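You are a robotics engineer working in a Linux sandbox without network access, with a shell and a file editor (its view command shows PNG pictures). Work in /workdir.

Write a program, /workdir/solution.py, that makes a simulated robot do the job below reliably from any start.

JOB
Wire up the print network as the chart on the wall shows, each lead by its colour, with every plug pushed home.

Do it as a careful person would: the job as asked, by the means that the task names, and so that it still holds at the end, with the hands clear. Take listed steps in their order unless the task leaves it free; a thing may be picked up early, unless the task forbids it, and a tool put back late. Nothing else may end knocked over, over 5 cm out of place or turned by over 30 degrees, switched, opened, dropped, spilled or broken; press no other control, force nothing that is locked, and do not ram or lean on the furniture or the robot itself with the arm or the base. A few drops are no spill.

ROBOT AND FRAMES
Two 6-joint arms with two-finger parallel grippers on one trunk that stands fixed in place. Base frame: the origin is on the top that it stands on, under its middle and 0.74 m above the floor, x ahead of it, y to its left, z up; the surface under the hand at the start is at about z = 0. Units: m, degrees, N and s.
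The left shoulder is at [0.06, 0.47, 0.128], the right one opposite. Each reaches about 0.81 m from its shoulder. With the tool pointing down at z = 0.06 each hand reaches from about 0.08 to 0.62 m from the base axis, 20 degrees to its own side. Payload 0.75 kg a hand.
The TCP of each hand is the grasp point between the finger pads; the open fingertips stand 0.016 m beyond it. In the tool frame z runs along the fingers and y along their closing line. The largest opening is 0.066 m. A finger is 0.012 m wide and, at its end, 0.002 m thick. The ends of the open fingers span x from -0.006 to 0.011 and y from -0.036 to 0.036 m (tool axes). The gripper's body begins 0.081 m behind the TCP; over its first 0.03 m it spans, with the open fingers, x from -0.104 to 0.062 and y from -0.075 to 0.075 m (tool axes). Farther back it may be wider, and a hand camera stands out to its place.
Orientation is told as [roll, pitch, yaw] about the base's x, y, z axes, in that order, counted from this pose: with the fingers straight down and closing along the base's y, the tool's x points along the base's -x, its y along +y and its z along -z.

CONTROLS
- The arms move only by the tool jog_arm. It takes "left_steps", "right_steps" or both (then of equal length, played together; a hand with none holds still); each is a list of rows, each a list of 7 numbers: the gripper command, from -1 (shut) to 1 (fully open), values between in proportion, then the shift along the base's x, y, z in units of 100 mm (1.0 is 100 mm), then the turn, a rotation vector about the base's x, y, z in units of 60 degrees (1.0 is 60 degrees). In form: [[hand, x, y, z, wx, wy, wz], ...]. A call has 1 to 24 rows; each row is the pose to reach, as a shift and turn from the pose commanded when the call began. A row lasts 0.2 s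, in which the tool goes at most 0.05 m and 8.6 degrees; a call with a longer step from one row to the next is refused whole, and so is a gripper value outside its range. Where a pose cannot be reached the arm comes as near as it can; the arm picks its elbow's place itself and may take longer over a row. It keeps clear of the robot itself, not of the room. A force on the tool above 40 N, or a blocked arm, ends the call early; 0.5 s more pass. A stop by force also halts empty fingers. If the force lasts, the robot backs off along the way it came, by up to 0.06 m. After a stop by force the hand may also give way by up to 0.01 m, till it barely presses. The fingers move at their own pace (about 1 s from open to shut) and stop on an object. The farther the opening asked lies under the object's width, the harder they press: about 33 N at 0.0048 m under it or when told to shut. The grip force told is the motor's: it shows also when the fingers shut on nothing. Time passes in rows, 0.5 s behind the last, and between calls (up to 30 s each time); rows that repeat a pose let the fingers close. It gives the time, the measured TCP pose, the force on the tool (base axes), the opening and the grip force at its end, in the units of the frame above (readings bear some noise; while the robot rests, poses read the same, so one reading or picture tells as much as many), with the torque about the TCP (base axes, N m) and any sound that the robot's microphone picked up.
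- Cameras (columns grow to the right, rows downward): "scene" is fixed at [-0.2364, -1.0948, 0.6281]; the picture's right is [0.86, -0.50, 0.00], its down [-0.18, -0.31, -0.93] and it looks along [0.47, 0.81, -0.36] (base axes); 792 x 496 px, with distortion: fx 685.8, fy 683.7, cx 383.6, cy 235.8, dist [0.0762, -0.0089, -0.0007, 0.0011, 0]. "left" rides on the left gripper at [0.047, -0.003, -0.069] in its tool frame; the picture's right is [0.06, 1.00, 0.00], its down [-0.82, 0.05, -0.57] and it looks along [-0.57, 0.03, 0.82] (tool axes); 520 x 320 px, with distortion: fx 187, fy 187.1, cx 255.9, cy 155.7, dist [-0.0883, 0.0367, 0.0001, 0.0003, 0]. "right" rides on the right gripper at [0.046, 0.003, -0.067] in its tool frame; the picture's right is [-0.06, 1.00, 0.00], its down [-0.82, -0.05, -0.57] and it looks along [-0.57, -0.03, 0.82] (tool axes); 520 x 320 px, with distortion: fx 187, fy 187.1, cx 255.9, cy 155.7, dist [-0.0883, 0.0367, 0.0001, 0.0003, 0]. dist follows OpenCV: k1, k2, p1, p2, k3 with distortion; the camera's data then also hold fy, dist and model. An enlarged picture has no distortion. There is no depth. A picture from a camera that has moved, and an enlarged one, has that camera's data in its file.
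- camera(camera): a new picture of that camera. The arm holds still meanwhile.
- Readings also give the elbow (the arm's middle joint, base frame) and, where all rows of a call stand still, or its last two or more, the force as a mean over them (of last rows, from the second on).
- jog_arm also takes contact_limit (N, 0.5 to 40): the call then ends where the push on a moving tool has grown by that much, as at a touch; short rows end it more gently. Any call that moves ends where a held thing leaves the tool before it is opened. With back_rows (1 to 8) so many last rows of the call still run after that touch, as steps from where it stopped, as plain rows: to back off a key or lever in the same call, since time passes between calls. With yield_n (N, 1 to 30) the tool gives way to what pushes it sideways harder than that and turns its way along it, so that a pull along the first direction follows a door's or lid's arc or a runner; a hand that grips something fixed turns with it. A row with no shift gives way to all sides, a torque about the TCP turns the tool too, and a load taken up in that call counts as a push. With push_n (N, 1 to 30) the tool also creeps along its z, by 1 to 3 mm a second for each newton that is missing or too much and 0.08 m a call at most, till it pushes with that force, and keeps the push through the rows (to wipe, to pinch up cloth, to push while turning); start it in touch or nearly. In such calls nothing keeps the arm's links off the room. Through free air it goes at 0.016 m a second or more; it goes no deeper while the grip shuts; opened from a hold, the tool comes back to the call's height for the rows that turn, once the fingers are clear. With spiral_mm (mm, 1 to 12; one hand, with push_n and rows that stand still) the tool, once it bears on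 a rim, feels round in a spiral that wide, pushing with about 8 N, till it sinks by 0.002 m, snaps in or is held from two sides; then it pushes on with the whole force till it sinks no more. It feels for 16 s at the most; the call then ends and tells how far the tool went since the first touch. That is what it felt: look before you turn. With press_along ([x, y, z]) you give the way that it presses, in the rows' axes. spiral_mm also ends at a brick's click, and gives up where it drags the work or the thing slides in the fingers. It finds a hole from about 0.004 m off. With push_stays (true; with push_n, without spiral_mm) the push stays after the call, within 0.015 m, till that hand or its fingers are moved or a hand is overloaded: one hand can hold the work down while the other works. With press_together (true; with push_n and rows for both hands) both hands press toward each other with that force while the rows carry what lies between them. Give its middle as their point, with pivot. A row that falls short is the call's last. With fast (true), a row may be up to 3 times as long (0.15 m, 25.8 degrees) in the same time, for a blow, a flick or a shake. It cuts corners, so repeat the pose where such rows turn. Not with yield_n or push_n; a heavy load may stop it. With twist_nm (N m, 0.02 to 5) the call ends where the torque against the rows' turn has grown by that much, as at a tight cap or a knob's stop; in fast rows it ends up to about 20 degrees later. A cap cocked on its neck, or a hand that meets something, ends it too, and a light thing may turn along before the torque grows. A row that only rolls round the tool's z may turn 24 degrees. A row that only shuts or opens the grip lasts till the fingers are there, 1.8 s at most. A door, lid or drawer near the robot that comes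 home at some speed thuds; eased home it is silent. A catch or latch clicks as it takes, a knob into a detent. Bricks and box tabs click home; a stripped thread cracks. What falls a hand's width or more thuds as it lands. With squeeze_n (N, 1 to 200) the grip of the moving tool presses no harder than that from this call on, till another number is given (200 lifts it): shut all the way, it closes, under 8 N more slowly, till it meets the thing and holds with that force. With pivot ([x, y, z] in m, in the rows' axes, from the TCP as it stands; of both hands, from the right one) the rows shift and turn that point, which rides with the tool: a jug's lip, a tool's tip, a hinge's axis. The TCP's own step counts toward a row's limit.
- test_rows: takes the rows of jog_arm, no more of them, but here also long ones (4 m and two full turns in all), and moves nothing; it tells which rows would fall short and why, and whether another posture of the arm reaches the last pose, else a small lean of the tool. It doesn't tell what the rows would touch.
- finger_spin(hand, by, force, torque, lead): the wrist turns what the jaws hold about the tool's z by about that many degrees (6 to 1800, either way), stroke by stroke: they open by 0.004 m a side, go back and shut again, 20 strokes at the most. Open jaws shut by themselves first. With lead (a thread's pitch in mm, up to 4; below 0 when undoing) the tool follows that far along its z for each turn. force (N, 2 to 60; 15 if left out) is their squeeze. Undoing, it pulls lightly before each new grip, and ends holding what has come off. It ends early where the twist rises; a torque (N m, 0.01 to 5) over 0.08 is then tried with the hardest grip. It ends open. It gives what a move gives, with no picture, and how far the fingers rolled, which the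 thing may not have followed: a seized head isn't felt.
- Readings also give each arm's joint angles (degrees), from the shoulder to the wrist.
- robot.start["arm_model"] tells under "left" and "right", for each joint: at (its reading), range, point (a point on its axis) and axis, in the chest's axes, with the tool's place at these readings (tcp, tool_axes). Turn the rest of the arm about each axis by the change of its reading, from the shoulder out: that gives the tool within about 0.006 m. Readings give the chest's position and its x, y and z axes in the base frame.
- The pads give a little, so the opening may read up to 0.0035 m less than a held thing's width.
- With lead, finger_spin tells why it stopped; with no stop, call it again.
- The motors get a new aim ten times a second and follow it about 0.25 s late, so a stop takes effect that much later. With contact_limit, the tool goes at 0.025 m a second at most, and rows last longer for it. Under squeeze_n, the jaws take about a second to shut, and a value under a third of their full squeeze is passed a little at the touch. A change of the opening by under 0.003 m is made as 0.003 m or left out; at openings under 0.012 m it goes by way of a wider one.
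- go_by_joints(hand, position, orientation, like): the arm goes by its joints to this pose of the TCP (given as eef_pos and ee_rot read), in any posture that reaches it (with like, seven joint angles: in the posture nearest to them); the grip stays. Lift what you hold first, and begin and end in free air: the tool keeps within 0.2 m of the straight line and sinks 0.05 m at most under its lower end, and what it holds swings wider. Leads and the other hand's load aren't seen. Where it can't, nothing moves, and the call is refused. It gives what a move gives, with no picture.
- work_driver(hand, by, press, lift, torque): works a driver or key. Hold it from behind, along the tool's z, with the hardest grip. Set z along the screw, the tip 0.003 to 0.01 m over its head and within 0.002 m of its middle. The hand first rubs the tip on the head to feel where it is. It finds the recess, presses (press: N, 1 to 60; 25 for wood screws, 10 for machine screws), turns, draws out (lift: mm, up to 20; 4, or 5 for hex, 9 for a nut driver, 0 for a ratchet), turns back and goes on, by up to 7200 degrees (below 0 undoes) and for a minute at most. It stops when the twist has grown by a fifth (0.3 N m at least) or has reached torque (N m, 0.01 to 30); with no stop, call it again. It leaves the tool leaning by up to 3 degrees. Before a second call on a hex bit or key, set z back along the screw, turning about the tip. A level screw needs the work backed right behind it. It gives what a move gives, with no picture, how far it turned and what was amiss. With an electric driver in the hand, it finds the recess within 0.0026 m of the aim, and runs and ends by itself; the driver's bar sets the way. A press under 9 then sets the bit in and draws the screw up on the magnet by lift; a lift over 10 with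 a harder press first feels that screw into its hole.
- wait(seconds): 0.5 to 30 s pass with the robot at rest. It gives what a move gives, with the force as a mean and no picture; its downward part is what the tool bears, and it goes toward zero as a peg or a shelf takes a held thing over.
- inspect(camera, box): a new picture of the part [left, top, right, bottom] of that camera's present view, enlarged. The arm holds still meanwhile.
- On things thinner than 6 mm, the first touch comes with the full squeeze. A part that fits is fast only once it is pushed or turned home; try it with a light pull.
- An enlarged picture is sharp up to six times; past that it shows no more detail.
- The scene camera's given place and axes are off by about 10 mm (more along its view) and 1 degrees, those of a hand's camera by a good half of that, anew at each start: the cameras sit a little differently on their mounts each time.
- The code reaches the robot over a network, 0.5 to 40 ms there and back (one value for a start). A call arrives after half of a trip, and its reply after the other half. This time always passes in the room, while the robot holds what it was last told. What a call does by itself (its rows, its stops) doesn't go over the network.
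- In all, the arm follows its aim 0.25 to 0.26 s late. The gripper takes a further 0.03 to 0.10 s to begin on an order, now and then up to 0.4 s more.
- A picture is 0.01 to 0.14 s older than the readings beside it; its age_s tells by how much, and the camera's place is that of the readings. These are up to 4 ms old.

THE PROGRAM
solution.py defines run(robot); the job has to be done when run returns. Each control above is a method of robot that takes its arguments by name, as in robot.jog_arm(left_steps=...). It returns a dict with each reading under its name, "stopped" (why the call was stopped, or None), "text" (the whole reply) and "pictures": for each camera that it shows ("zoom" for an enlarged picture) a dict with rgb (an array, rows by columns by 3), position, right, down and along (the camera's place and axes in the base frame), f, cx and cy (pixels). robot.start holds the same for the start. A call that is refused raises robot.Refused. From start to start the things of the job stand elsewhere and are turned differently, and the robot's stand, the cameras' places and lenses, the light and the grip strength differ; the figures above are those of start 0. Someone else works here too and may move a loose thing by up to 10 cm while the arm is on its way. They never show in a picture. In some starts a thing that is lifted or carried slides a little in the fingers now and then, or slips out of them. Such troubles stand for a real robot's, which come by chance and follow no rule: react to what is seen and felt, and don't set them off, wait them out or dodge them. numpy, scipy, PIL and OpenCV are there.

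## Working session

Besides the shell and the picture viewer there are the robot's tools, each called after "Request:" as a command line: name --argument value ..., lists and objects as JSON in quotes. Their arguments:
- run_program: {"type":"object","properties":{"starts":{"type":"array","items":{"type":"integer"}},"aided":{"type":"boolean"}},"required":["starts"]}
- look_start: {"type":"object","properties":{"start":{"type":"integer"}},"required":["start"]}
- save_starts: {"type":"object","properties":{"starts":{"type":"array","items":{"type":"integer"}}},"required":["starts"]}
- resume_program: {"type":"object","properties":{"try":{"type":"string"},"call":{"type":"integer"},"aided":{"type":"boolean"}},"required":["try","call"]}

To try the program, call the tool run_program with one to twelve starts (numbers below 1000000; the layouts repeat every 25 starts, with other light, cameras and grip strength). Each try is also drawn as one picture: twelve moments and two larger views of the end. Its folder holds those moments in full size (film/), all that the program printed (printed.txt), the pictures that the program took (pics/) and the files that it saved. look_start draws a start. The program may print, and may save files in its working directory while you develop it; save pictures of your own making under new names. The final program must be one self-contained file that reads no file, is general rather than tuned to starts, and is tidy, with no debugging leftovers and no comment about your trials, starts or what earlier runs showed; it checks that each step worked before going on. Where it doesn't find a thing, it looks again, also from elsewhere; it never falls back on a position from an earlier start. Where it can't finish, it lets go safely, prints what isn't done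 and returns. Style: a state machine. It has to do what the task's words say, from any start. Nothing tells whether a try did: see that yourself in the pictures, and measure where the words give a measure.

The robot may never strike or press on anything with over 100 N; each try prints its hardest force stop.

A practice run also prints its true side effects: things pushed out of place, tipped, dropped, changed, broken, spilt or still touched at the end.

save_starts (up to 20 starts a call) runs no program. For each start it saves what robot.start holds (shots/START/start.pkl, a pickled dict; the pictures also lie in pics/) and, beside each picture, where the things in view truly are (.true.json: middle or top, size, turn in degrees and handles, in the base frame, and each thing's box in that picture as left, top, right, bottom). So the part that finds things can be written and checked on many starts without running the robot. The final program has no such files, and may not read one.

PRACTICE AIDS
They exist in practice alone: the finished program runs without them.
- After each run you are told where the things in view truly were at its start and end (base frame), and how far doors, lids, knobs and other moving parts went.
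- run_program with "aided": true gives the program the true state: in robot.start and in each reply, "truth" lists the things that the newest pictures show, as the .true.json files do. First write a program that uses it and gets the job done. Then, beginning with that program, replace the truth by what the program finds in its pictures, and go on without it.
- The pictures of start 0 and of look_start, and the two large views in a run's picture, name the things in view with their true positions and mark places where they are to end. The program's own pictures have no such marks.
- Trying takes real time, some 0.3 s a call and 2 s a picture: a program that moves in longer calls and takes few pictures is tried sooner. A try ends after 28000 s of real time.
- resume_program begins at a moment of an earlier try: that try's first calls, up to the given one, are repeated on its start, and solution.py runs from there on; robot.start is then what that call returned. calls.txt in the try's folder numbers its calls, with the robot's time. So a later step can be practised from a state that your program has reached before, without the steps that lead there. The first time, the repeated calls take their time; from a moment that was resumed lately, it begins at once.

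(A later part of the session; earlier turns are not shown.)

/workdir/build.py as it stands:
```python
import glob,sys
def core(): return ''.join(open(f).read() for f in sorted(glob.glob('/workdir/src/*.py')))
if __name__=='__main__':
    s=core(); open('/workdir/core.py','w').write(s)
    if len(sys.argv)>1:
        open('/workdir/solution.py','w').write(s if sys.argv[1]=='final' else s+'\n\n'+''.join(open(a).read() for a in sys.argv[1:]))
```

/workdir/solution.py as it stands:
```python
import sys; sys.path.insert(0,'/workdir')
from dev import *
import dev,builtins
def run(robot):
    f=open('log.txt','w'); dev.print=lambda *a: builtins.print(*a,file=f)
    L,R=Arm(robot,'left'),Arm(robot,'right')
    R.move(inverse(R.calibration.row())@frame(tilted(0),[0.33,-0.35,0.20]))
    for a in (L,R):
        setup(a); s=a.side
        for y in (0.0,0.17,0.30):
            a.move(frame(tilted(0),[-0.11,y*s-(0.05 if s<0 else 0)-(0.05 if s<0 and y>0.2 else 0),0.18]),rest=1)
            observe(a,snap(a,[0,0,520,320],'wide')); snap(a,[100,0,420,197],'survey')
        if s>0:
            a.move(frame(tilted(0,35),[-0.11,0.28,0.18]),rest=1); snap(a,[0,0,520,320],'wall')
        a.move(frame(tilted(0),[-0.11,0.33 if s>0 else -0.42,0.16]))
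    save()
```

View /workdir/v/a.png

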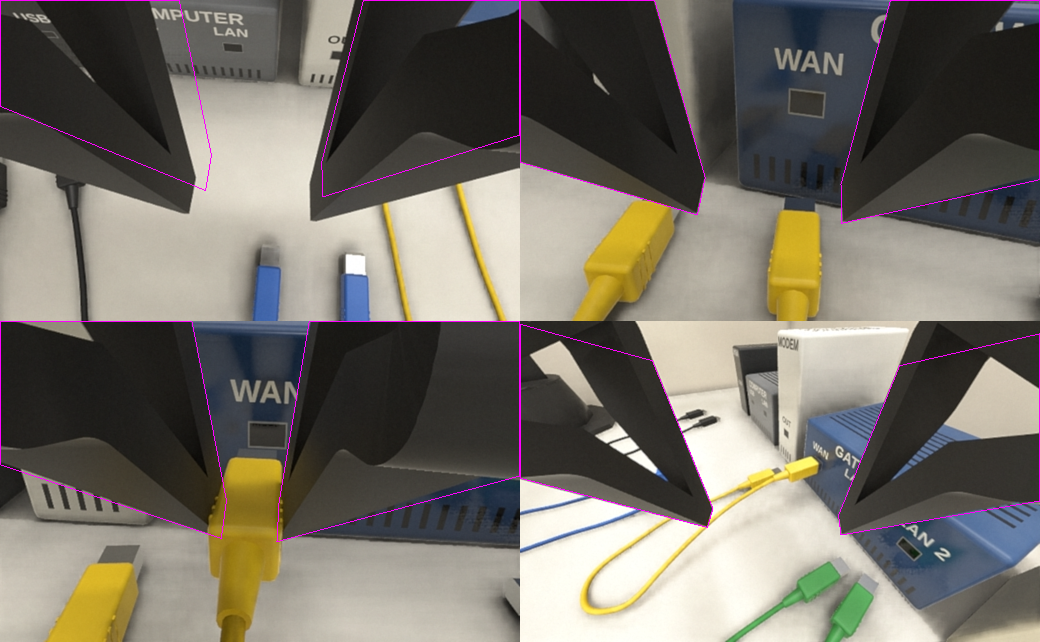

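```bash
cd /workdir; ls; wc -l src/*.py dev.py build.py; cat src/10_geom.py src/30_row.py
```

```text
__pycache__
an1.py
an2.py
ba.pkl
ba.py
ba2.pkl
ba2.py
build.py
core.py
dev.py
dims.py
glyph.py
glyph2.py
glyphs.pkl
glyphs.txt
labels.pkl
lib0.py
lm.py
meas.py
mont.py
mosaic.png
pics
plot.py
runs
shots
solution.py
src
start0
t1.py
t2.py
t3.pkl
t3.py
t4.py
t5.py
t6.py
t7.py
v
  141 src/10_geom.py
   47 src/20_font.py
  176 src/30_row.py
   56 src/35_fingers.py
  195 src/50_arm.py
   55 dev.py
    6 build.py
  676 total
from dataclasses import dataclass, field

import cv2
import numpy as np
from scipy.linalg import block_diag
from scipy.spatial.transform import Rotation

MM = 0.001
DEG = np.pi / 180
HANDS = ("left", "right")


# ---------------------------------------------------------------------------------------------
# Geometry
# ---------------------------------------------------------------------------------------------

def turn(vector):
    return Rotation.from_rotvec(vector).as_matrix()


def frame(axes=np.eye(3), origin=(0, 0, 0)):
    pose = np.eye(4)
    pose[:3, :3], pose[:3, 3] = axes, origin
    return pose


def inverse(pose):
    return frame(pose[:3, :3].T, -pose[:3, :3].T @ pose[:3, 3])


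def apply(pose, points):
    return np.asarray(points) @ pose[:3, :3].T + pose[:3, 3]


def moved(pose, step):
    """The pose shifted by step[:3] and turned about its own origin by step[3:], in outer axes."""
    return frame(turn(step[3:]) @ pose[:3, :3], pose[:3, 3] + step[:3])


def shifted(pose, shift):
    return frame(pose[:3, :3], pose[:3, 3] + shift)


def between(start, end):
    """The step for which moved(start, step) is end."""
    rotation = Rotation.from_matrix(end[:3, :3] @ start[:3, :3].T)
    return np.r_[end[:3, 3] - start[:3, 3], rotation.as_rotvec()]


def unit(vectors):
    return vectors / (np.linalg.norm(vectors, axis=-1, keepdims=True) + 1e-12)


def tool_axes(roll_pitch_yaw):
    return Rotation.from_euler("xyz", roll_pitch_yaw, degrees=True).as_matrix() * [-1, 1, -1]


def spread(shift, angle):
    """A 6 x 6 covariance from standard deviations in mm and degrees (one value or three each)."""
    return np.diag(np.r_[np.ones(3) * shift * MM, np.ones(3) * angle * DEG] ** 2)


def in_axes(covariance, axes):
    both = np.kron(np.eye(2), axes)
    return both @ covariance @ both.T


class Picture:
    """An undistorted picture of a hand camera, with the camera's pose as the robot reads it."""

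    def __init__(self, data):
        self.rgb = np.asarray(data["rgb"], np.float32)
        self.grey = self.rgb.mean(axis=2)
        self.size = np.array(self.grey.shape[::-1])
        self.f = float(data["f"])
        self.centre = np.array([data["cx"], data["cy"]], float)
        axes = Rotation.from_matrix(np.column_stack([data["right"], data["down"], data["along"]]))
        self.read_pose = frame(axes.as_matrix(), data["position"])

    def project(self, points):
        """Pixels of points given in the camera's frame."""
        return points[..., :2] / np.maximum(points[..., 2:], 1e-4) * self.f + self.centre

    def contains(self, pixels, margin=3):
        return np.all((pixels >= margin) & (pixels <= self.size - 1 - margin), axis=-1)

    def on_plane(self, image, to_camera, origin, along_columns, along_rows, size):
        """The image as it lies on a plane, and a mask of the part of the plane that is in view."""
        axes = to_camera[:3, :3]
        columns = np.column_stack([axes @ along_columns, axes @ along_rows, apply(to_camera, origin)])
        lens = np.array([[self.f, 0, self.centre[0]], [0, self.f, self.centre[1]], [0, 0, 1]])
        flags = cv2.INTER_LINEAR | cv2.WARP_INVERSE_MAP
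        flat = cv2.warpPerspective(image, lens @ columns, size, flags=flags,
                                   borderMode=cv2.BORDER_REPLICATE)
        seen = cv2.warpPerspective(np.ones_like(self.grey), lens @ columns, size, flags=flags) > 0.99
        depth = columns[2] @ np.stack([*np.meshgrid(*map(np.arange, size)), np.ones(size[::-1])], 1)
        return flat, seen & (depth > 0)


def sample(image, pixels):
    pixels = pixels.astype(np.float32)
    return cv2.remap(image, pixels[..., 0], pixels[..., 1], cv2.INTER_LINEAR,
                     borderMode=cv2.BORDER_REPLICATE)


def blurred(image, sigma):
    return cv2.GaussianBlur(image, (0, 0), sigma)


def best_offsets(response, window):
    """For each row of edge responses: the offset of the peak from the middle, and its height."""
    reach = response.shape[1] // 2
    inner = response[:, 1:-1]
    peaks = np.where((inner >= response[:, :-2]) & (inner > response[:, 2:]), inner, 0)
    offsets = np.arange(1 - reach, reach)
    index = np.argmax(peaks * np.exp(-0.5 * (offsets / np.reshape(window, (-1, 1))) ** 2), axis=1)
    rows = np.arange(len(response))
    low, top, high = (response[rows, index + k] for k in range(3))
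    fraction = np.clip(0.5 * (low - high) / np.minimum(low - 2 * top + high, -1e-6), -0.5, 0.5)
    return offsets[index] + fraction, peaks[rows, index]


def edge_step(picture, pose, points, normals, offsets, weights, prior, prior_covariance, scale):
    """One robust update of an object's pose in the camera's frame from matched edge points.

    The points (camera frame) were seen `offsets` pixels along their image normals. Returns the new
    pose, what the edges alone tell about it (information matrix), and each point's final weight.
    """
    depth = points[:, 2:]
    gradient = np.c_[normals, -np.sum(normals * points[:, :2], axis=1) / depth[:, 0]]
    gradient *= picture.f / depth
    jacobian = np.c_[gradient, np.cross(points - pose[:3, 3], gradient)]
    stiffness = np.linalg.inv(prior_covariance)
    pull = stiffness @ between(pose, prior)
    step = np.zeros(6)
    for width in (4 * scale, 2 * scale, scale, scale):
        fit = np.clip(1 - ((offsets - jacobian @ step) / width) ** 2, 0, 1) ** 2
        weighted = jacobian.T * (weights * fit)
        information = weighted @ jacobian
        step = np.linalg.solve(information + stiffness, weighted @ offsets + pull)
    return moved(pose, step), information, fit * (weights > 0)


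# ---------------------------------------------------------------------------------------------
# The row of devices. Its frame: x into the fronts, y to the left, z up from the table.
# ---------------------------------------------------------------------------------------------

@dataclass(frozen=True)
class Device:
    name: str
    middle: float       # mm to the right of the gateway's middle
    width: float
    height: float
    ink: int            # 1 for light lettering, -1 for dark
    vents_show: bool
    title_size: float
    sockets: tuple      # label, kind, mm to the right of the device's middle


DEVICES = (
    Device("DISK", -337, 46, 120, 1, False, 9.45, (("USB", "usb", 0),)),
    Device("COMPUTER", -234, 120, 84, 1, True, 9.45, (("USB", "usb", -30), ("LAN", "lan", 30))),
    Device("MODEM", -129, 50, 150, -1, True, 0, (("OUT", "lan", 0),)),
    Device("GATEWAY", 0, 168, 84, 1, True, 9.45,
           (("WAN", "lan", -54), ("LAN 1", "lan", 0), ("LAN 2", "lan", 54))),
    Device("PRINT SERVER", 173, 138, 84, -1, True, 9.45,
           (("LAN", "lan", -46), ("USB", "usb", 0), ("DC IN", "dc", 46))),
    Device("LABEL PRINTER", 317, 110, 125, 1, False, 8.07,
           (("USB", "usb", -26), ("DC IN", "dc", 26))),
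    Device("POWER", 437, 90, 84, -1, True, 9.45, (("DC A", "dc", -23), ("DC B", "dc", 23))),
)
SOCKET_HEIGHT = 45
SOCKET_MOUTH = {"usb": (13.2, 5.65), "lan": (13.0, 9.05), "dc": (6.55, 6.55)}
SOCKET_RIM = 0.72


@dataclass(frozen=True)
class Socket:
    name: str
    kind: str
    y: float

    @property
    def pose(self):
        return frame(origin=(0, self.y, SOCKET_HEIGHT * MM))


SOCKETS = tuple(Socket(f"{device.name} {label}", kind, -(device.middle + offset) * MM)
                for device in DEVICES for label, kind, offset in device.sockets)


def rectangle(x, y, width, height):
    return np.array([[-1, -1], [1, -1], [1, 1], [-1, 1]]) * [width / 2, height / 2] + [x, y]


def circle(x, y, diameter, corners=16):
    angles = np.arange(corners) * 2 * np.pi / corners
    return np.c_[np.cos(angles), np.sin(angles)] * diameter / 2 + [x, y]


def lettering(text, middle, baseline, size):
    """The text's letters, each a list of outlines: the outer one first, then its holes."""
    letters, pen = [], 0
    for index, letter in enumerate(text):
        advance, outlines = GLYPHS[letter]
        if outlines:
            letters.append([np.array([corner.split(",") for corner in outline.split()], float)
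                            + [pen, 0] for outline in outlines.split("|")])
        pen += advance + KERNING.get(text[index:index + 2], 0)
    return [[(outline - [pen / 2, 0]) * size / 100 + [middle, baseline] for outline in letter]
            for letter in letters]


def front_marks():
    """All that is printed on the fronts, as (outlines, 1 if light or -1 if dark)."""
    for device in DEVICES:
        if device.title_size:
            baseline = device.height - 5 - device.title_size - 0.4 * (device.height > 100)
            for letter in lettering(device.name, device.middle, baseline, device.title_size):
                yield letter, device.ink
        for label, kind, offset in device.sockets:
            x = device.middle + offset
            for letter in lettering(label, x, SOCKET_HEIGHT + 12.4, 7.63):
                yield letter, device.ink
            mouth, rim = (circle(x, SOCKET_HEIGHT, size[0]) if kind == "dc"
                          else rectangle(x, SOCKET_HEIGHT, *size)
                          for size in np.add(SOCKET_MOUTH[kind], [[0], [2 * SOCKET_RIM]]))
            yield ([rim, mouth], 1) if device.ink > 0 else ([(rim + 3 * mouth) / 4], -1)
        if device.vents_show:
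            for x in np.arange(8, device.width - 8, 7) - device.width / 2:
                yield [rectangle(device.middle + x + 1.27, 13.2, 2.55, 12.1)], -1


class Fronts:
    """Finds the row of devices in a picture by what is printed on their fronts."""

    LEFT, TOP, WIDTH, HEIGHT = -520, 180, 1160, 230     # extent of the drawing, mm

    def __init__(self):
        points, brighter = [], []
        drawing = np.zeros((self.HEIGHT * 4, self.WIDTH * 4), np.float32)
        for outlines, tone in front_marks():
            pixels = [((outline - [self.LEFT, self.TOP]) * [4, -4] + 1.5) * 16 for outline in outlines]
            cv2.fillPoly(drawing, [np.int32(p) for p in pixels], tone, shift=4)
            for index, outline in enumerate(outlines):
                sense = np.sign(cv2.contourArea(outline.astype(np.float32), oriented=True))
                for a, b in zip(outline, np.roll(outline, -1, axis=0)):
                    count = int(np.linalg.norm(b - a) / 0.9)
                    inward = unit(np.array([a[1] - b[1], b[0] - a[0]])) * sense * (-1 if index else 1)
                    points += [a + (b - a) * (k + 1) / (count + 1) for k in range(count)]
                    brighter += [inward * tone] * count
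        in_row = np.array([[0, -1, 0], [0, 0, 1]])
        self.points, self.brighter = np.array(points) @ in_row * MM, np.array(brighter) @ in_row
        drawing = cv2.resize(drawing, (self.WIDTH, self.HEIGHT), interpolation=cv2.INTER_AREA)
        self.drawing = blurred(drawing, 1.0) - blurred(drawing, 3.0)

    def search(self, picture, camera, depths, yaws, rolls, reach):
        """Poses of the camera in the row's frame, near the guess, under which the fronts match best."""
        flat_size, results = (260, 140), []
        smooth = blurred(picture.grey, 0.4 * picture.f * MM / abs(camera[0, 3]))
        for depth in depths:
            for yaw in yaws:
                for roll in rolls:
                    guess = moved(camera, np.array([depth, 0, 0, roll, 0, yaw]))
                    left = int(np.clip(-guess[1, 3] / MM - 130, self.LEFT + 130, 250))
                    flat, seen = picture.on_plane(smooth, inverse(guess), [0, -left * MM, 135 * MM],
                                                  [0, -MM, 0], [0, 0, -MM], flat_size)
                    detail = blurred(flat, 0.9) - blurred(flat, 3.0)
                    detail *= cv2.erode(np.uint8(seen), np.ones((5, 5)))
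                    detail /= np.sqrt(blurred(detail ** 2, 5.0) + 9)
                    x, y = left - self.LEFT, self.TOP - 135
                    part = self.drawing[y - reach[1]:y + flat_size[1] + reach[1],
                                        x - reach[0]:x + flat_size[0] + reach[0]]
                    score = cv2.matchTemplate(part, detail, cv2.TM_CCORR)
                    _, best, _, (column, row) = cv2.minMaxLoc(score)
                    shift = np.array([0, reach[0] - column, reach[1] - row]) * MM
                    results.append((best / (np.linalg.norm(detail) + 1), shifted(guess, shift)))
        return [pose for _, pose in sorted(results, key=lambda result: -result[0])]

    def fit(self, picture, camera, prior, covariance, hidden=None, reaches=(1.6, 1.0, 0.6, 0.4, 0.4)):
        """Refines the camera's pose in the row's frame. Returns it, the information that the picture
        gives about it, and the points of the fronts that matched."""
        smooth = blurred(picture.grey, 0.8)
        slopes = np.dstack([cv2.Sobel(smooth, cv2.CV_32F, *axis, scale=1 / 8) for axis in ((1, 0), (0, 1))])
        information, matched = np.zeros((6, 6)), np.zeros((0, 3))
        for reach in reaches:
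            to_camera = inverse(camera)
            points = apply(to_camera, self.points)
            pixels = picture.project(points)
            shown = picture.contains(pixels) & (points[:, 2] > 0.02)
            if hidden is not None and shown.any():
                shown[shown] = sample(hidden, pixels[shown][None])[0] < 0.5
            if shown.sum() < 12:
                return camera, np.zeros((6, 6)), np.zeros((0, 3))
            points, pixels = points[shown], pixels[shown]
            along = np.cross([1, 0, 0], self.brighter[shown]) @ to_camera[:3, :3].T
            tangents = unit(picture.project(points + along * MM) - pixels)
            across = picture.project(points + self.brighter[shown] @ to_camera[:3, :3].T * MM) - pixels
            normals = tangents[:, ::-1] * [1, -1]
            normals *= np.sign(np.sum(normals * across, axis=1))[:, None]
            per_mm = picture.f * MM / np.median(points[:, 2])
            steps = np.arange(-int(reach * per_mm) - 2, int(reach * per_mm) + 3)
            slope = sample(slopes, pixels[:, None] + steps[:, None] * normals[:, None])
            response = np.einsum("nsk,nk->ns", slope, normals) \
                - 0.7 * np.abs(np.einsum("nsk,nk->ns", slope, tangents))
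            offsets, strength = best_offsets(response, reach * per_mm + 1)
            noise = max(0.6, 0.2 * per_mm)
            weights = np.clip(strength / 3 - 0.5, 0, 1) / (1.5 * noise) ** 2
            # The fit moves the fronts about the camera; the camera moves the opposite way.
            axes = camera[:3, :3]
            nudge, information, fit = edge_step(
                picture, np.eye(4), points, normals, offsets, weights,
                inverse(inverse(camera) @ prior), in_axes(covariance, axes.T),
                max(reach * per_mm, 1.6 * noise))
            camera, information = camera @ inverse(nudge), in_axes(information, axes)
            matched = self.points[shown][(fit > 0.4) & (strength > 3)]
        return camera, information, matched
```

```bash
cd /workdir; cat src/35_fingers.py src/50_arm.py; cat dev.py build.py
```

```text
# ---------------------------------------------------------------------------------------------
# The fingertips, which show where a hand's camera truly sits
# ---------------------------------------------------------------------------------------------

# Corners of a fingertip's outline in tool axes (mm); y counts outward from the pad.
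FINGER_OUTLINE = np.array([[9.3, 7.7, 3.2], [7.4, 0, 16.15], [-2.9, 0, 15.85], [-10.6, 2.05, -6.75]])


def finger_edges(gap):
    points, directions = [], []
    for side in (1, -1):
        corners = (FINGER_OUTLINE * MM + [0, gap / 2, 0]) * [1, side, 1]
        for a, b in zip(corners, corners[1:]):
            points.append(a + (b - a) * np.linspace(0.12, 0.88, 14)[:, None])
            directions.append(np.tile(unit(b - a) * side, (14, 1)))
    return np.vstack(points), np.vstack(directions)


def fit_fingers(picture, gap, stated):
    """The tool's pose in the camera's frame, and the share of the fingers' outline that matched."""
    points, directions = finger_edges(gap)

    def outline(pose):
        pixels = picture.project(apply(pose, points))
        tangents = unit(picture.project(apply(pose, points + directions * MM)) - pixels)
        return pixels, tangents[:, ::-1] * [-1, 1]

    tone = np.sqrt(picture.grey)
    shifts = np.stack(np.meshgrid(*[np.arange(-21, 22, 1.5) * MM] * 3), -1).reshape(-1, 3)
    pixels = picture.project(apply(stated, points)[None] + shifts[:, None])
    normals, coarse = outline(stated)[1], blurred(tone, 2.5)
    contrast = sample(coarse, pixels + 4 * normals) - sample(coarse, pixels - 4 * normals)
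    pose = shifted(stated, shifts[np.argmax(np.clip(contrast, -3, 3).sum(axis=1))])
    fine = blurred(tone, 0.8)
    for reach in (10, 6, 4, 3, 3):
        pixels, normals = outline(pose)
        steps = np.arange(-reach - 1, reach + 2)
        response = np.gradient(sample(fine, pixels[:, None] + steps[:, None] * normals[:, None]), axis=1)
        offsets, strength = best_offsets(response, reach)
        weights = (strength > 0.3) * picture.contains(pixels) / 0.5 ** 2
        pose, _, fit = edge_step(picture, pose, apply(pose, points), normals, offsets, weights,
                                 stated, spread(8, 0.4), reach / 2)
    return pose, np.mean(fit > 0.5)


def finger_mask(picture, gap, tool_in_camera):
    """1 where the fingers cover the picture."""
    base = [[-23.6, 5.5, -45], [-23.6, 45, -55], [17.5, 42, -50], [16, 6, -45]]
    mask = np.zeros(picture.grey.shape, np.float32)
    for side in (1, -1):
        corners = (np.vstack([FINGER_OUTLINE, base]) * MM + [0, gap / 2, 0]) * [1, side, 1]
        pixels = picture.project(apply(tool_in_camera, corners)).astype(np.float32)
        cv2.fillConvexPoly(mask, np.int32(cv2.convexHull(pixels) * 4), 1, shift=2)
    return mask


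# ---------------------------------------------------------------------------------------------
# The arms
# ---------------------------------------------------------------------------------------------

JOINTS = [0, 1, 3, 4, 5, 6]                                     # the reading at index 2 never moves
FRICTION = np.array([0.3, 0.8, 0.45, 0.25, 0.25, 0.25]) * DEG   # how far a joint trails its aim
FULL_GAP = 66 * MM


class Kinematics:
    def __init__(self, model, chest):
        self.zero = np.radians(model["at"])[JOINTS]
        self.limits = np.radians(model["range"])[JOINTS]
        self.points = np.array(model["point"])[JOINTS] + chest
        self.axes = unit(np.array(model["axis"], float)[JOINTS])
        self.cross = np.array([np.cross(np.eye(3), axis) for axis in self.axes])
        axes = Rotation.from_matrix(np.transpose(model["tool_axes"])).as_matrix()
        self.rest = frame(axes, np.add(model["tcp"], chest))

    def chain(self, joints):
        """The tool's pose, its Jacobian, and the places of the joints."""
        angles = (joints - self.zero)[:, None, None]
        turns = np.eye(3) + np.sin(angles) * self.cross + (1 - np.cos(angles)) * self.cross @ self.cross
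        pose, points, axes = np.eye(4), np.empty((6, 3)), np.empty((6, 3))
        for i, rotation in enumerate(turns):
            points[i], axes[i] = apply(pose, self.points[i]), pose[:3, :3] @ self.axes[i]
            pose = pose @ frame(rotation, self.points[i] - rotation @ self.points[i])
        pose = pose @ self.rest
        return pose, np.vstack([np.cross(axes, pose[:3, 3] - points).T, axes.T]), points

    def tool(self, joints):
        return self.chain(joints)[0]

    def solve(self, goal, joints):
        """The joints next to the given ones that bring the tool to the goal, or None."""
        for _ in range(40):
            pose, jacobian, _ = self.chain(joints)
            error = between(pose, goal)
            if np.abs(error).max() < 1e-6:
                return joints
            step = np.linalg.solve(jacobian.T @ jacobian + 1e-7 * np.eye(6), jacobian.T @ error)
            joints = joints + step * min(1, 0.3 / np.abs(step).max())
        return None


class Calibration:
    """A Kalman filter for where a hand truly is in the row's frame, given the motors' readings."""

    ROW, OFFSETS, BACKLASH, MOUNT, DRIFT = slice(0, 3), slice(3, 9), slice(9, 15), slice(15, 21), slice(21, 27)
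    DRIFT_SPREAD = spread(0.7, 0.2)

    def __init__(self, kinematics, camera_in_tool, tool_in_camera):
        self.kinematics = kinematics
        self.camera_in_tool, self.tool_in_camera = camera_in_tool, tool_in_camera
        self.state = np.zeros(27)
        self.state[self.ROW] = 0.48, 0.06, 0
        self.covariance = block_diag(
            np.diag([0.06, 0.06, 2 * DEG]) ** 2, np.diag(np.array([0.5, 1, 1, 2.5, 2.5, 2.5]) * DEG) ** 2,
            np.diag(np.array([0.1, 0.05, 0.05, 0.2, 0.1, 0.15]) * DEG) ** 2, spread(0.7, 0.3),
            self.DRIFT_SPREAD)

    def row(self, state=None):
        x, y, yaw = (self.state if state is None else state)[self.ROW]
        return frame(turn([0, 0, yaw]), [x, y, 0])

    def true_joints(self, joints, lean, state):
        return joints + state[self.OFFSETS] - state[self.BACKLASH] * lean

    def camera(self, joints, lean, state=None):
        state = self.state if state is None else state
        tool = inverse(self.row(state)) @ self.kinematics.tool(self.true_joints(joints, lean, state))
        return moved(tool @ moved(self.camera_in_tool, state[self.MOUNT]), state[self.DRIFT])

    def joints_for(self, tool, joints, lean):
        """The readings at which the tool truly has this pose, or None if it can't."""
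        state = self.state
        camera = moved(tool @ inverse(self.tool_in_camera), -state[self.DRIFT])
        goal = self.row() @ camera @ inverse(moved(self.camera_in_tool, state[self.MOUNT]))
        start = self.true_joints(joints, lean, state)
        solved = self.kinematics.solve(goal, start)
        return None if solved is None else joints + solved - start

    def travelled(self, distance):
        kept = np.exp(-distance / 0.15)
        self.state[self.DRIFT] *= kept
        self.covariance[self.DRIFT] *= kept
        self.covariance[:, self.DRIFT] *= kept
        self.covariance[self.DRIFT, self.DRIFT] += self.DRIFT_SPREAD * (1 - kept ** 2)

    def predict(self, joints, lean):
        """The camera's pose, its covariance, and its Jacobian with regard to the state."""
        camera = self.camera(joints, lean)
        jacobian = np.column_stack([between(camera, self.camera(joints, lean, self.state + nudge))
                                    for nudge in 1e-5 * np.eye(len(self.state))]) / 1e-5
        return camera, jacobian @ self.covariance @ jacobian.T, jacobian

    def correct(self, joints, lean, seen, information):
        """Takes in the camera's pose as fitted to a picture, with the prediction as its prior."""
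        information = np.linalg.solve(np.eye(6) + information @ spread(0.15, 0.08), information)
        for _ in range(3):
            camera, covariance, jacobian = self.predict(joints, lean)
            shared = self.covariance @ jacobian.T
            self.state += shared @ np.linalg.solve(covariance, between(camera, seen))
        self.covariance -= shared @ np.linalg.solve(np.eye(6) + information @ covariance, information) @ shared.T
        self.covariance = (self.covariance + self.covariance.T) / 2


class Unreachable(Exception):
    pass


class Arm:
    """Moves one hand to poses in the row's frame, making up for the friction in its joints."""

    def __init__(self, robot, hand):
        self.robot, self.hand = robot, hand
        self.side = 1 if hand == "left" else -1
        self.kinematics = Kinematics(robot.start["arm_model"][hand], robot.start["chest position"])
        self.take_in(robot.start)
        self.lean = np.zeros(6)     # for each joint: -1 to 1, the side on which friction holds it
        self.opening = FULL_GAP
        stated = inverse(self.read_pose) @ Picture(robot.start["pictures"][hand]).read_pose
        self.calibration = Calibration(self.kinematics, stated, inverse(stated))

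    def take_in(self, reply):
        self.reply = reply
        self.read_pose = frame(tool_axes(self.reading("ee_rot")), self.reading("eef_pos"))
        coarse = np.radians(self.reading("joint angles"))[JOINTS]
        fine = self.kinematics.solve(self.read_pose, coarse)
        self.joints = coarse if fine is None or np.abs(fine - coarse).max() > DEG else fine

    def reading(self, name):
        return np.array(self.reply[f"{self.hand}_{name}"])

    @property
    def gap(self):
        return float(self.reading("finger_gap"))

    @property
    def camera(self):
        return self.calibration.camera(self.joints, self.lean)

    @property
    def tool(self):
        return self.camera @ self.calibration.tool_in_camera

    def picture(self, box):
        reply = self.robot.inspect(camera=self.hand, box=[float(side) for side in box])
        return Picture(reply["pictures"]["zoom"])

    def plan(self, goals, stride=0.03):
        """Joints and leans, row by row, for straight moves through the goals."""
        pose, joints, lean, path = self.tool, self.joints, self.lean, []
        for goal in goals:
            step = between(pose, goal)
            count = int(max(np.linalg.norm(step[:3]) / stride, np.linalg.norm(step[3:]) / (5 * DEG))) + 1
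            for k in range(1, count + 1):
                ahead = self.calibration.joints_for(moved(pose, step * k / count), joints, lean)
                if ahead is None:
                    raise Unreachable
                moving = np.abs(ahead - joints) > 0.02 * DEG
                joints, lean = ahead, np.where(moving, np.sign(ahead - joints), lean)
                path.append((joints, lean))
            pose = goal
        return path

    def play(self, path, **options):
        """Runs up to 24 rows of a path. Returns why the robot stopped early, or None."""
        start, before = self.joints + self.lean * FRICTION, self.joints
        origin, read_before = self.kinematics.tool(start), self.read_pose
        rows = [[2 * self.opening / FULL_GAP - 1,
                 *between(origin, self.kinematics.tool(joints + lean * FRICTION))
                 / ([0.1] * 3 + [60 * DEG] * 3)] for joints, lean in path]
        self.take_in(self.robot.jog_arm(**{f"{self.hand}_steps": np.array(rows).tolist()}, **options))
        joints, lean = path[-1]
        if self.reply["stopped"]:
            self.lean = np.zeros(6)
        else:
            self.lean = np.clip(lean + (joints - self.joints) / FRICTION, -1, 1)
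        step = between(read_before, self.read_pose)
        self.calibration.travelled(np.linalg.norm(step[:3]) + 0.2 * np.linalg.norm(step[3:]) + MM)
        return self.reply["stopped"]

    def move(self, *goals, opening=None, stride=0.03, rest=0, **options):
        """Moves through the goals. Returns why the robot stopped early, or None."""
        if opening is not None:
            self.opening = opening
        path = self.plan(goals, stride) or [(self.joints, self.lean)]
        path += path[-1:] * rest
        for first in range(0, len(path), 24):
            if self.play(path[first:first + 24], **options):
                return self.reply["stopped"]
        return None
# development helpers on top of core
import sys,pickle,time,os
sys.path.insert(0,'/workdir')
from core import *
np.set_printoptions(precision=2,suppress=True,linewidth=170)
U=np.r_[[1e3]*3,[1/DEG]*3]
FR=Fronts()
LOG=[]
def tilted(tilt,yaw=0): return tool_axes([0,-tilt,yaw])
def snap(arm,box,tag='',**kw):
    r=arm.robot.inspect(camera=arm.hand,box=[float(b) for b in box]); d=dict(r['pictures']['zoom'])
    d.update(hand=arm.hand,tag=tag,truth=r.get('truth'),cam=arm.camera,tool=arm.tool,gap=arm.gap,q=arm.joints,lean=arm.lean,tic=arm.calibration.tool_in_camera,row=arm.calibration.row(),**kw)
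    LOG.append(d); return Picture(d)
def observe(arm,P,hidden=None,wide=False):
    c=arm.calibration; cam,S,_=c.predict(arm.joints,arm.lean); sd=np.sqrt(np.diag(S))
    start=cam; reaches=(1.6,1,.6,.4,.4)
    if wide:
        start=FR.search(P,cam,np.arange(-0.11,0.09,0.01),[0],np.array([-4,0,4])*DEG,(120,25))[0]; reaches=(4,3,2.5,2,1.6,1,.6,.4,.4)
    elif sd[:3].max()>1.5*MM:
        start=FR.search(P,cam,np.arange(-1,2)*sd[0],[0],[0],(15,15))[0]; reaches=(3,2,1.6,1,.6,.4,.4)
    seen,I,m=FR.fit(P,start,cam,S,hidden,reaches)
    d=between(cam,seen); chi=d@np.linalg.solve(S,d)
    print('  obs',arm.hand[0],len(m),d*U,'chi %.1f'%chi,'sd',sd*U)
    if len(m)>60 and chi<60: c.correct(arm.joints,arm.lean,seen,I)
    LOG[-1].update(seen=seen,n=len(m),cam=arm.camera,tool=arm.tool)
def setup(arm):
    s=arm.side; c=arm.calibration; B=inverse(c.row())
    arm.move(B@frame(tilted(-10),[0.30,0.22*s,0.17]),opening=0.03,rest=1)
    t,share=fit_fingers(snap(arm,[130,60,390,220],'finger'),arm.gap,c.tool_in_camera); print('fingers',share,between(c.tool_in_camera,t)*U)
    c.tool_in_camera=t; c.camera_in_tool=inverse(t)
    arm.move(B@frame(tilted(25),[0.33,0.15*s,0.17]),opening=FULL_GAP,rest=1)
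    observe(arm,snap(arm,[130,40,390,200],'far'),wide=True); print(c.state[:3]*[1e3,1e3,1/DEG])
    for y,z,t,yaw in ((0.02,0.12,15,0),(0.22,0.08,25,15),(-0.1,0.08,30,-10)):
        arm.move(frame(tilted(t,yaw*s),[-0.11,y*s-0.02,z]),rest=1); observe(arm,snap(arm,[130,60,390,220],'cal'))
    print(c.state[:3]*[1e3,1e3,1/DEG],c.state[3:9]/DEG,c.state[9:15]/DEG)
def show(arm,t=''):
    r=arm.reply; h=arm.hand; T=arm.tool
    print(t,'t=%.1f'%r['t'],T[:3,3]*1e3,'F',r[h+'_force'],'gap',r[h+'_finger_gap'],r[h+'_grasp_force'],r['stopped'] or '',[l for l in r['text'].split('\n') if not l.startswith(('left_','right_','chest','t:','left joints','right joints'))])
def save(**kw): pickle.dump((LOG,kw),open('pics.pkl','wb'))
def settle(arm,G,n=4,tol=0.4*MM,**kw):
    for i in range(n):
        arm.move(G,**kw); e=between(arm.tool,G); print('   err',e*U)
        if np.linalg.norm(e[:3])<tol and np.linalg.norm(e[3:])<0.4*DEG: break
def revive(robot,hand,cal,lean,opening):
    a=Arm.__new__(Arm); a.robot,a.hand=robot,hand; a.side=1 if hand=='left' else -1
    a.kinematics=cal.kinematics; a.calibration=cal; a.take_in(robot.start); a.lean=lean; a.opening=opening
    return a
def raw(a,rows,**kw):
    g=2*a.opening/FULL_GAP-1
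    a.take_in(a.robot.jog_arm(**{a.hand+'_steps':[[g,*map(float,np.array(r)/U/([.1]*3+[60*DEG]*3))] for r in rows]},**kw))
def truth(a,name):
    for t in a.reply.get('truth') or []:
        if name in t['name']: print('   ',t['name'],t['centre'],t.get('yaw'),t.get('tilt'))
KP=np.array([68,230,260,50,90,10.])
def sounds(a): return [l for l in a.reply['text'].split('\n') if not l.startswith(('left_','right_','chest','t:','left joints','right joints'))]
import glob,sys
def core(): return ''.join(open(f).read() for f in sorted(glob.glob('/workdir/src/*.py')))
if __name__=='__main__':
    s=core(); open('/workdir/core.py','w').write(s)
    if len(sys.argv)>1:
        open('/workdir/solution.py','w').write(s if sys.argv[1]=='final' else s+'\n\n'+''.join(open(a).read() for a in sys.argv[1:]))
```

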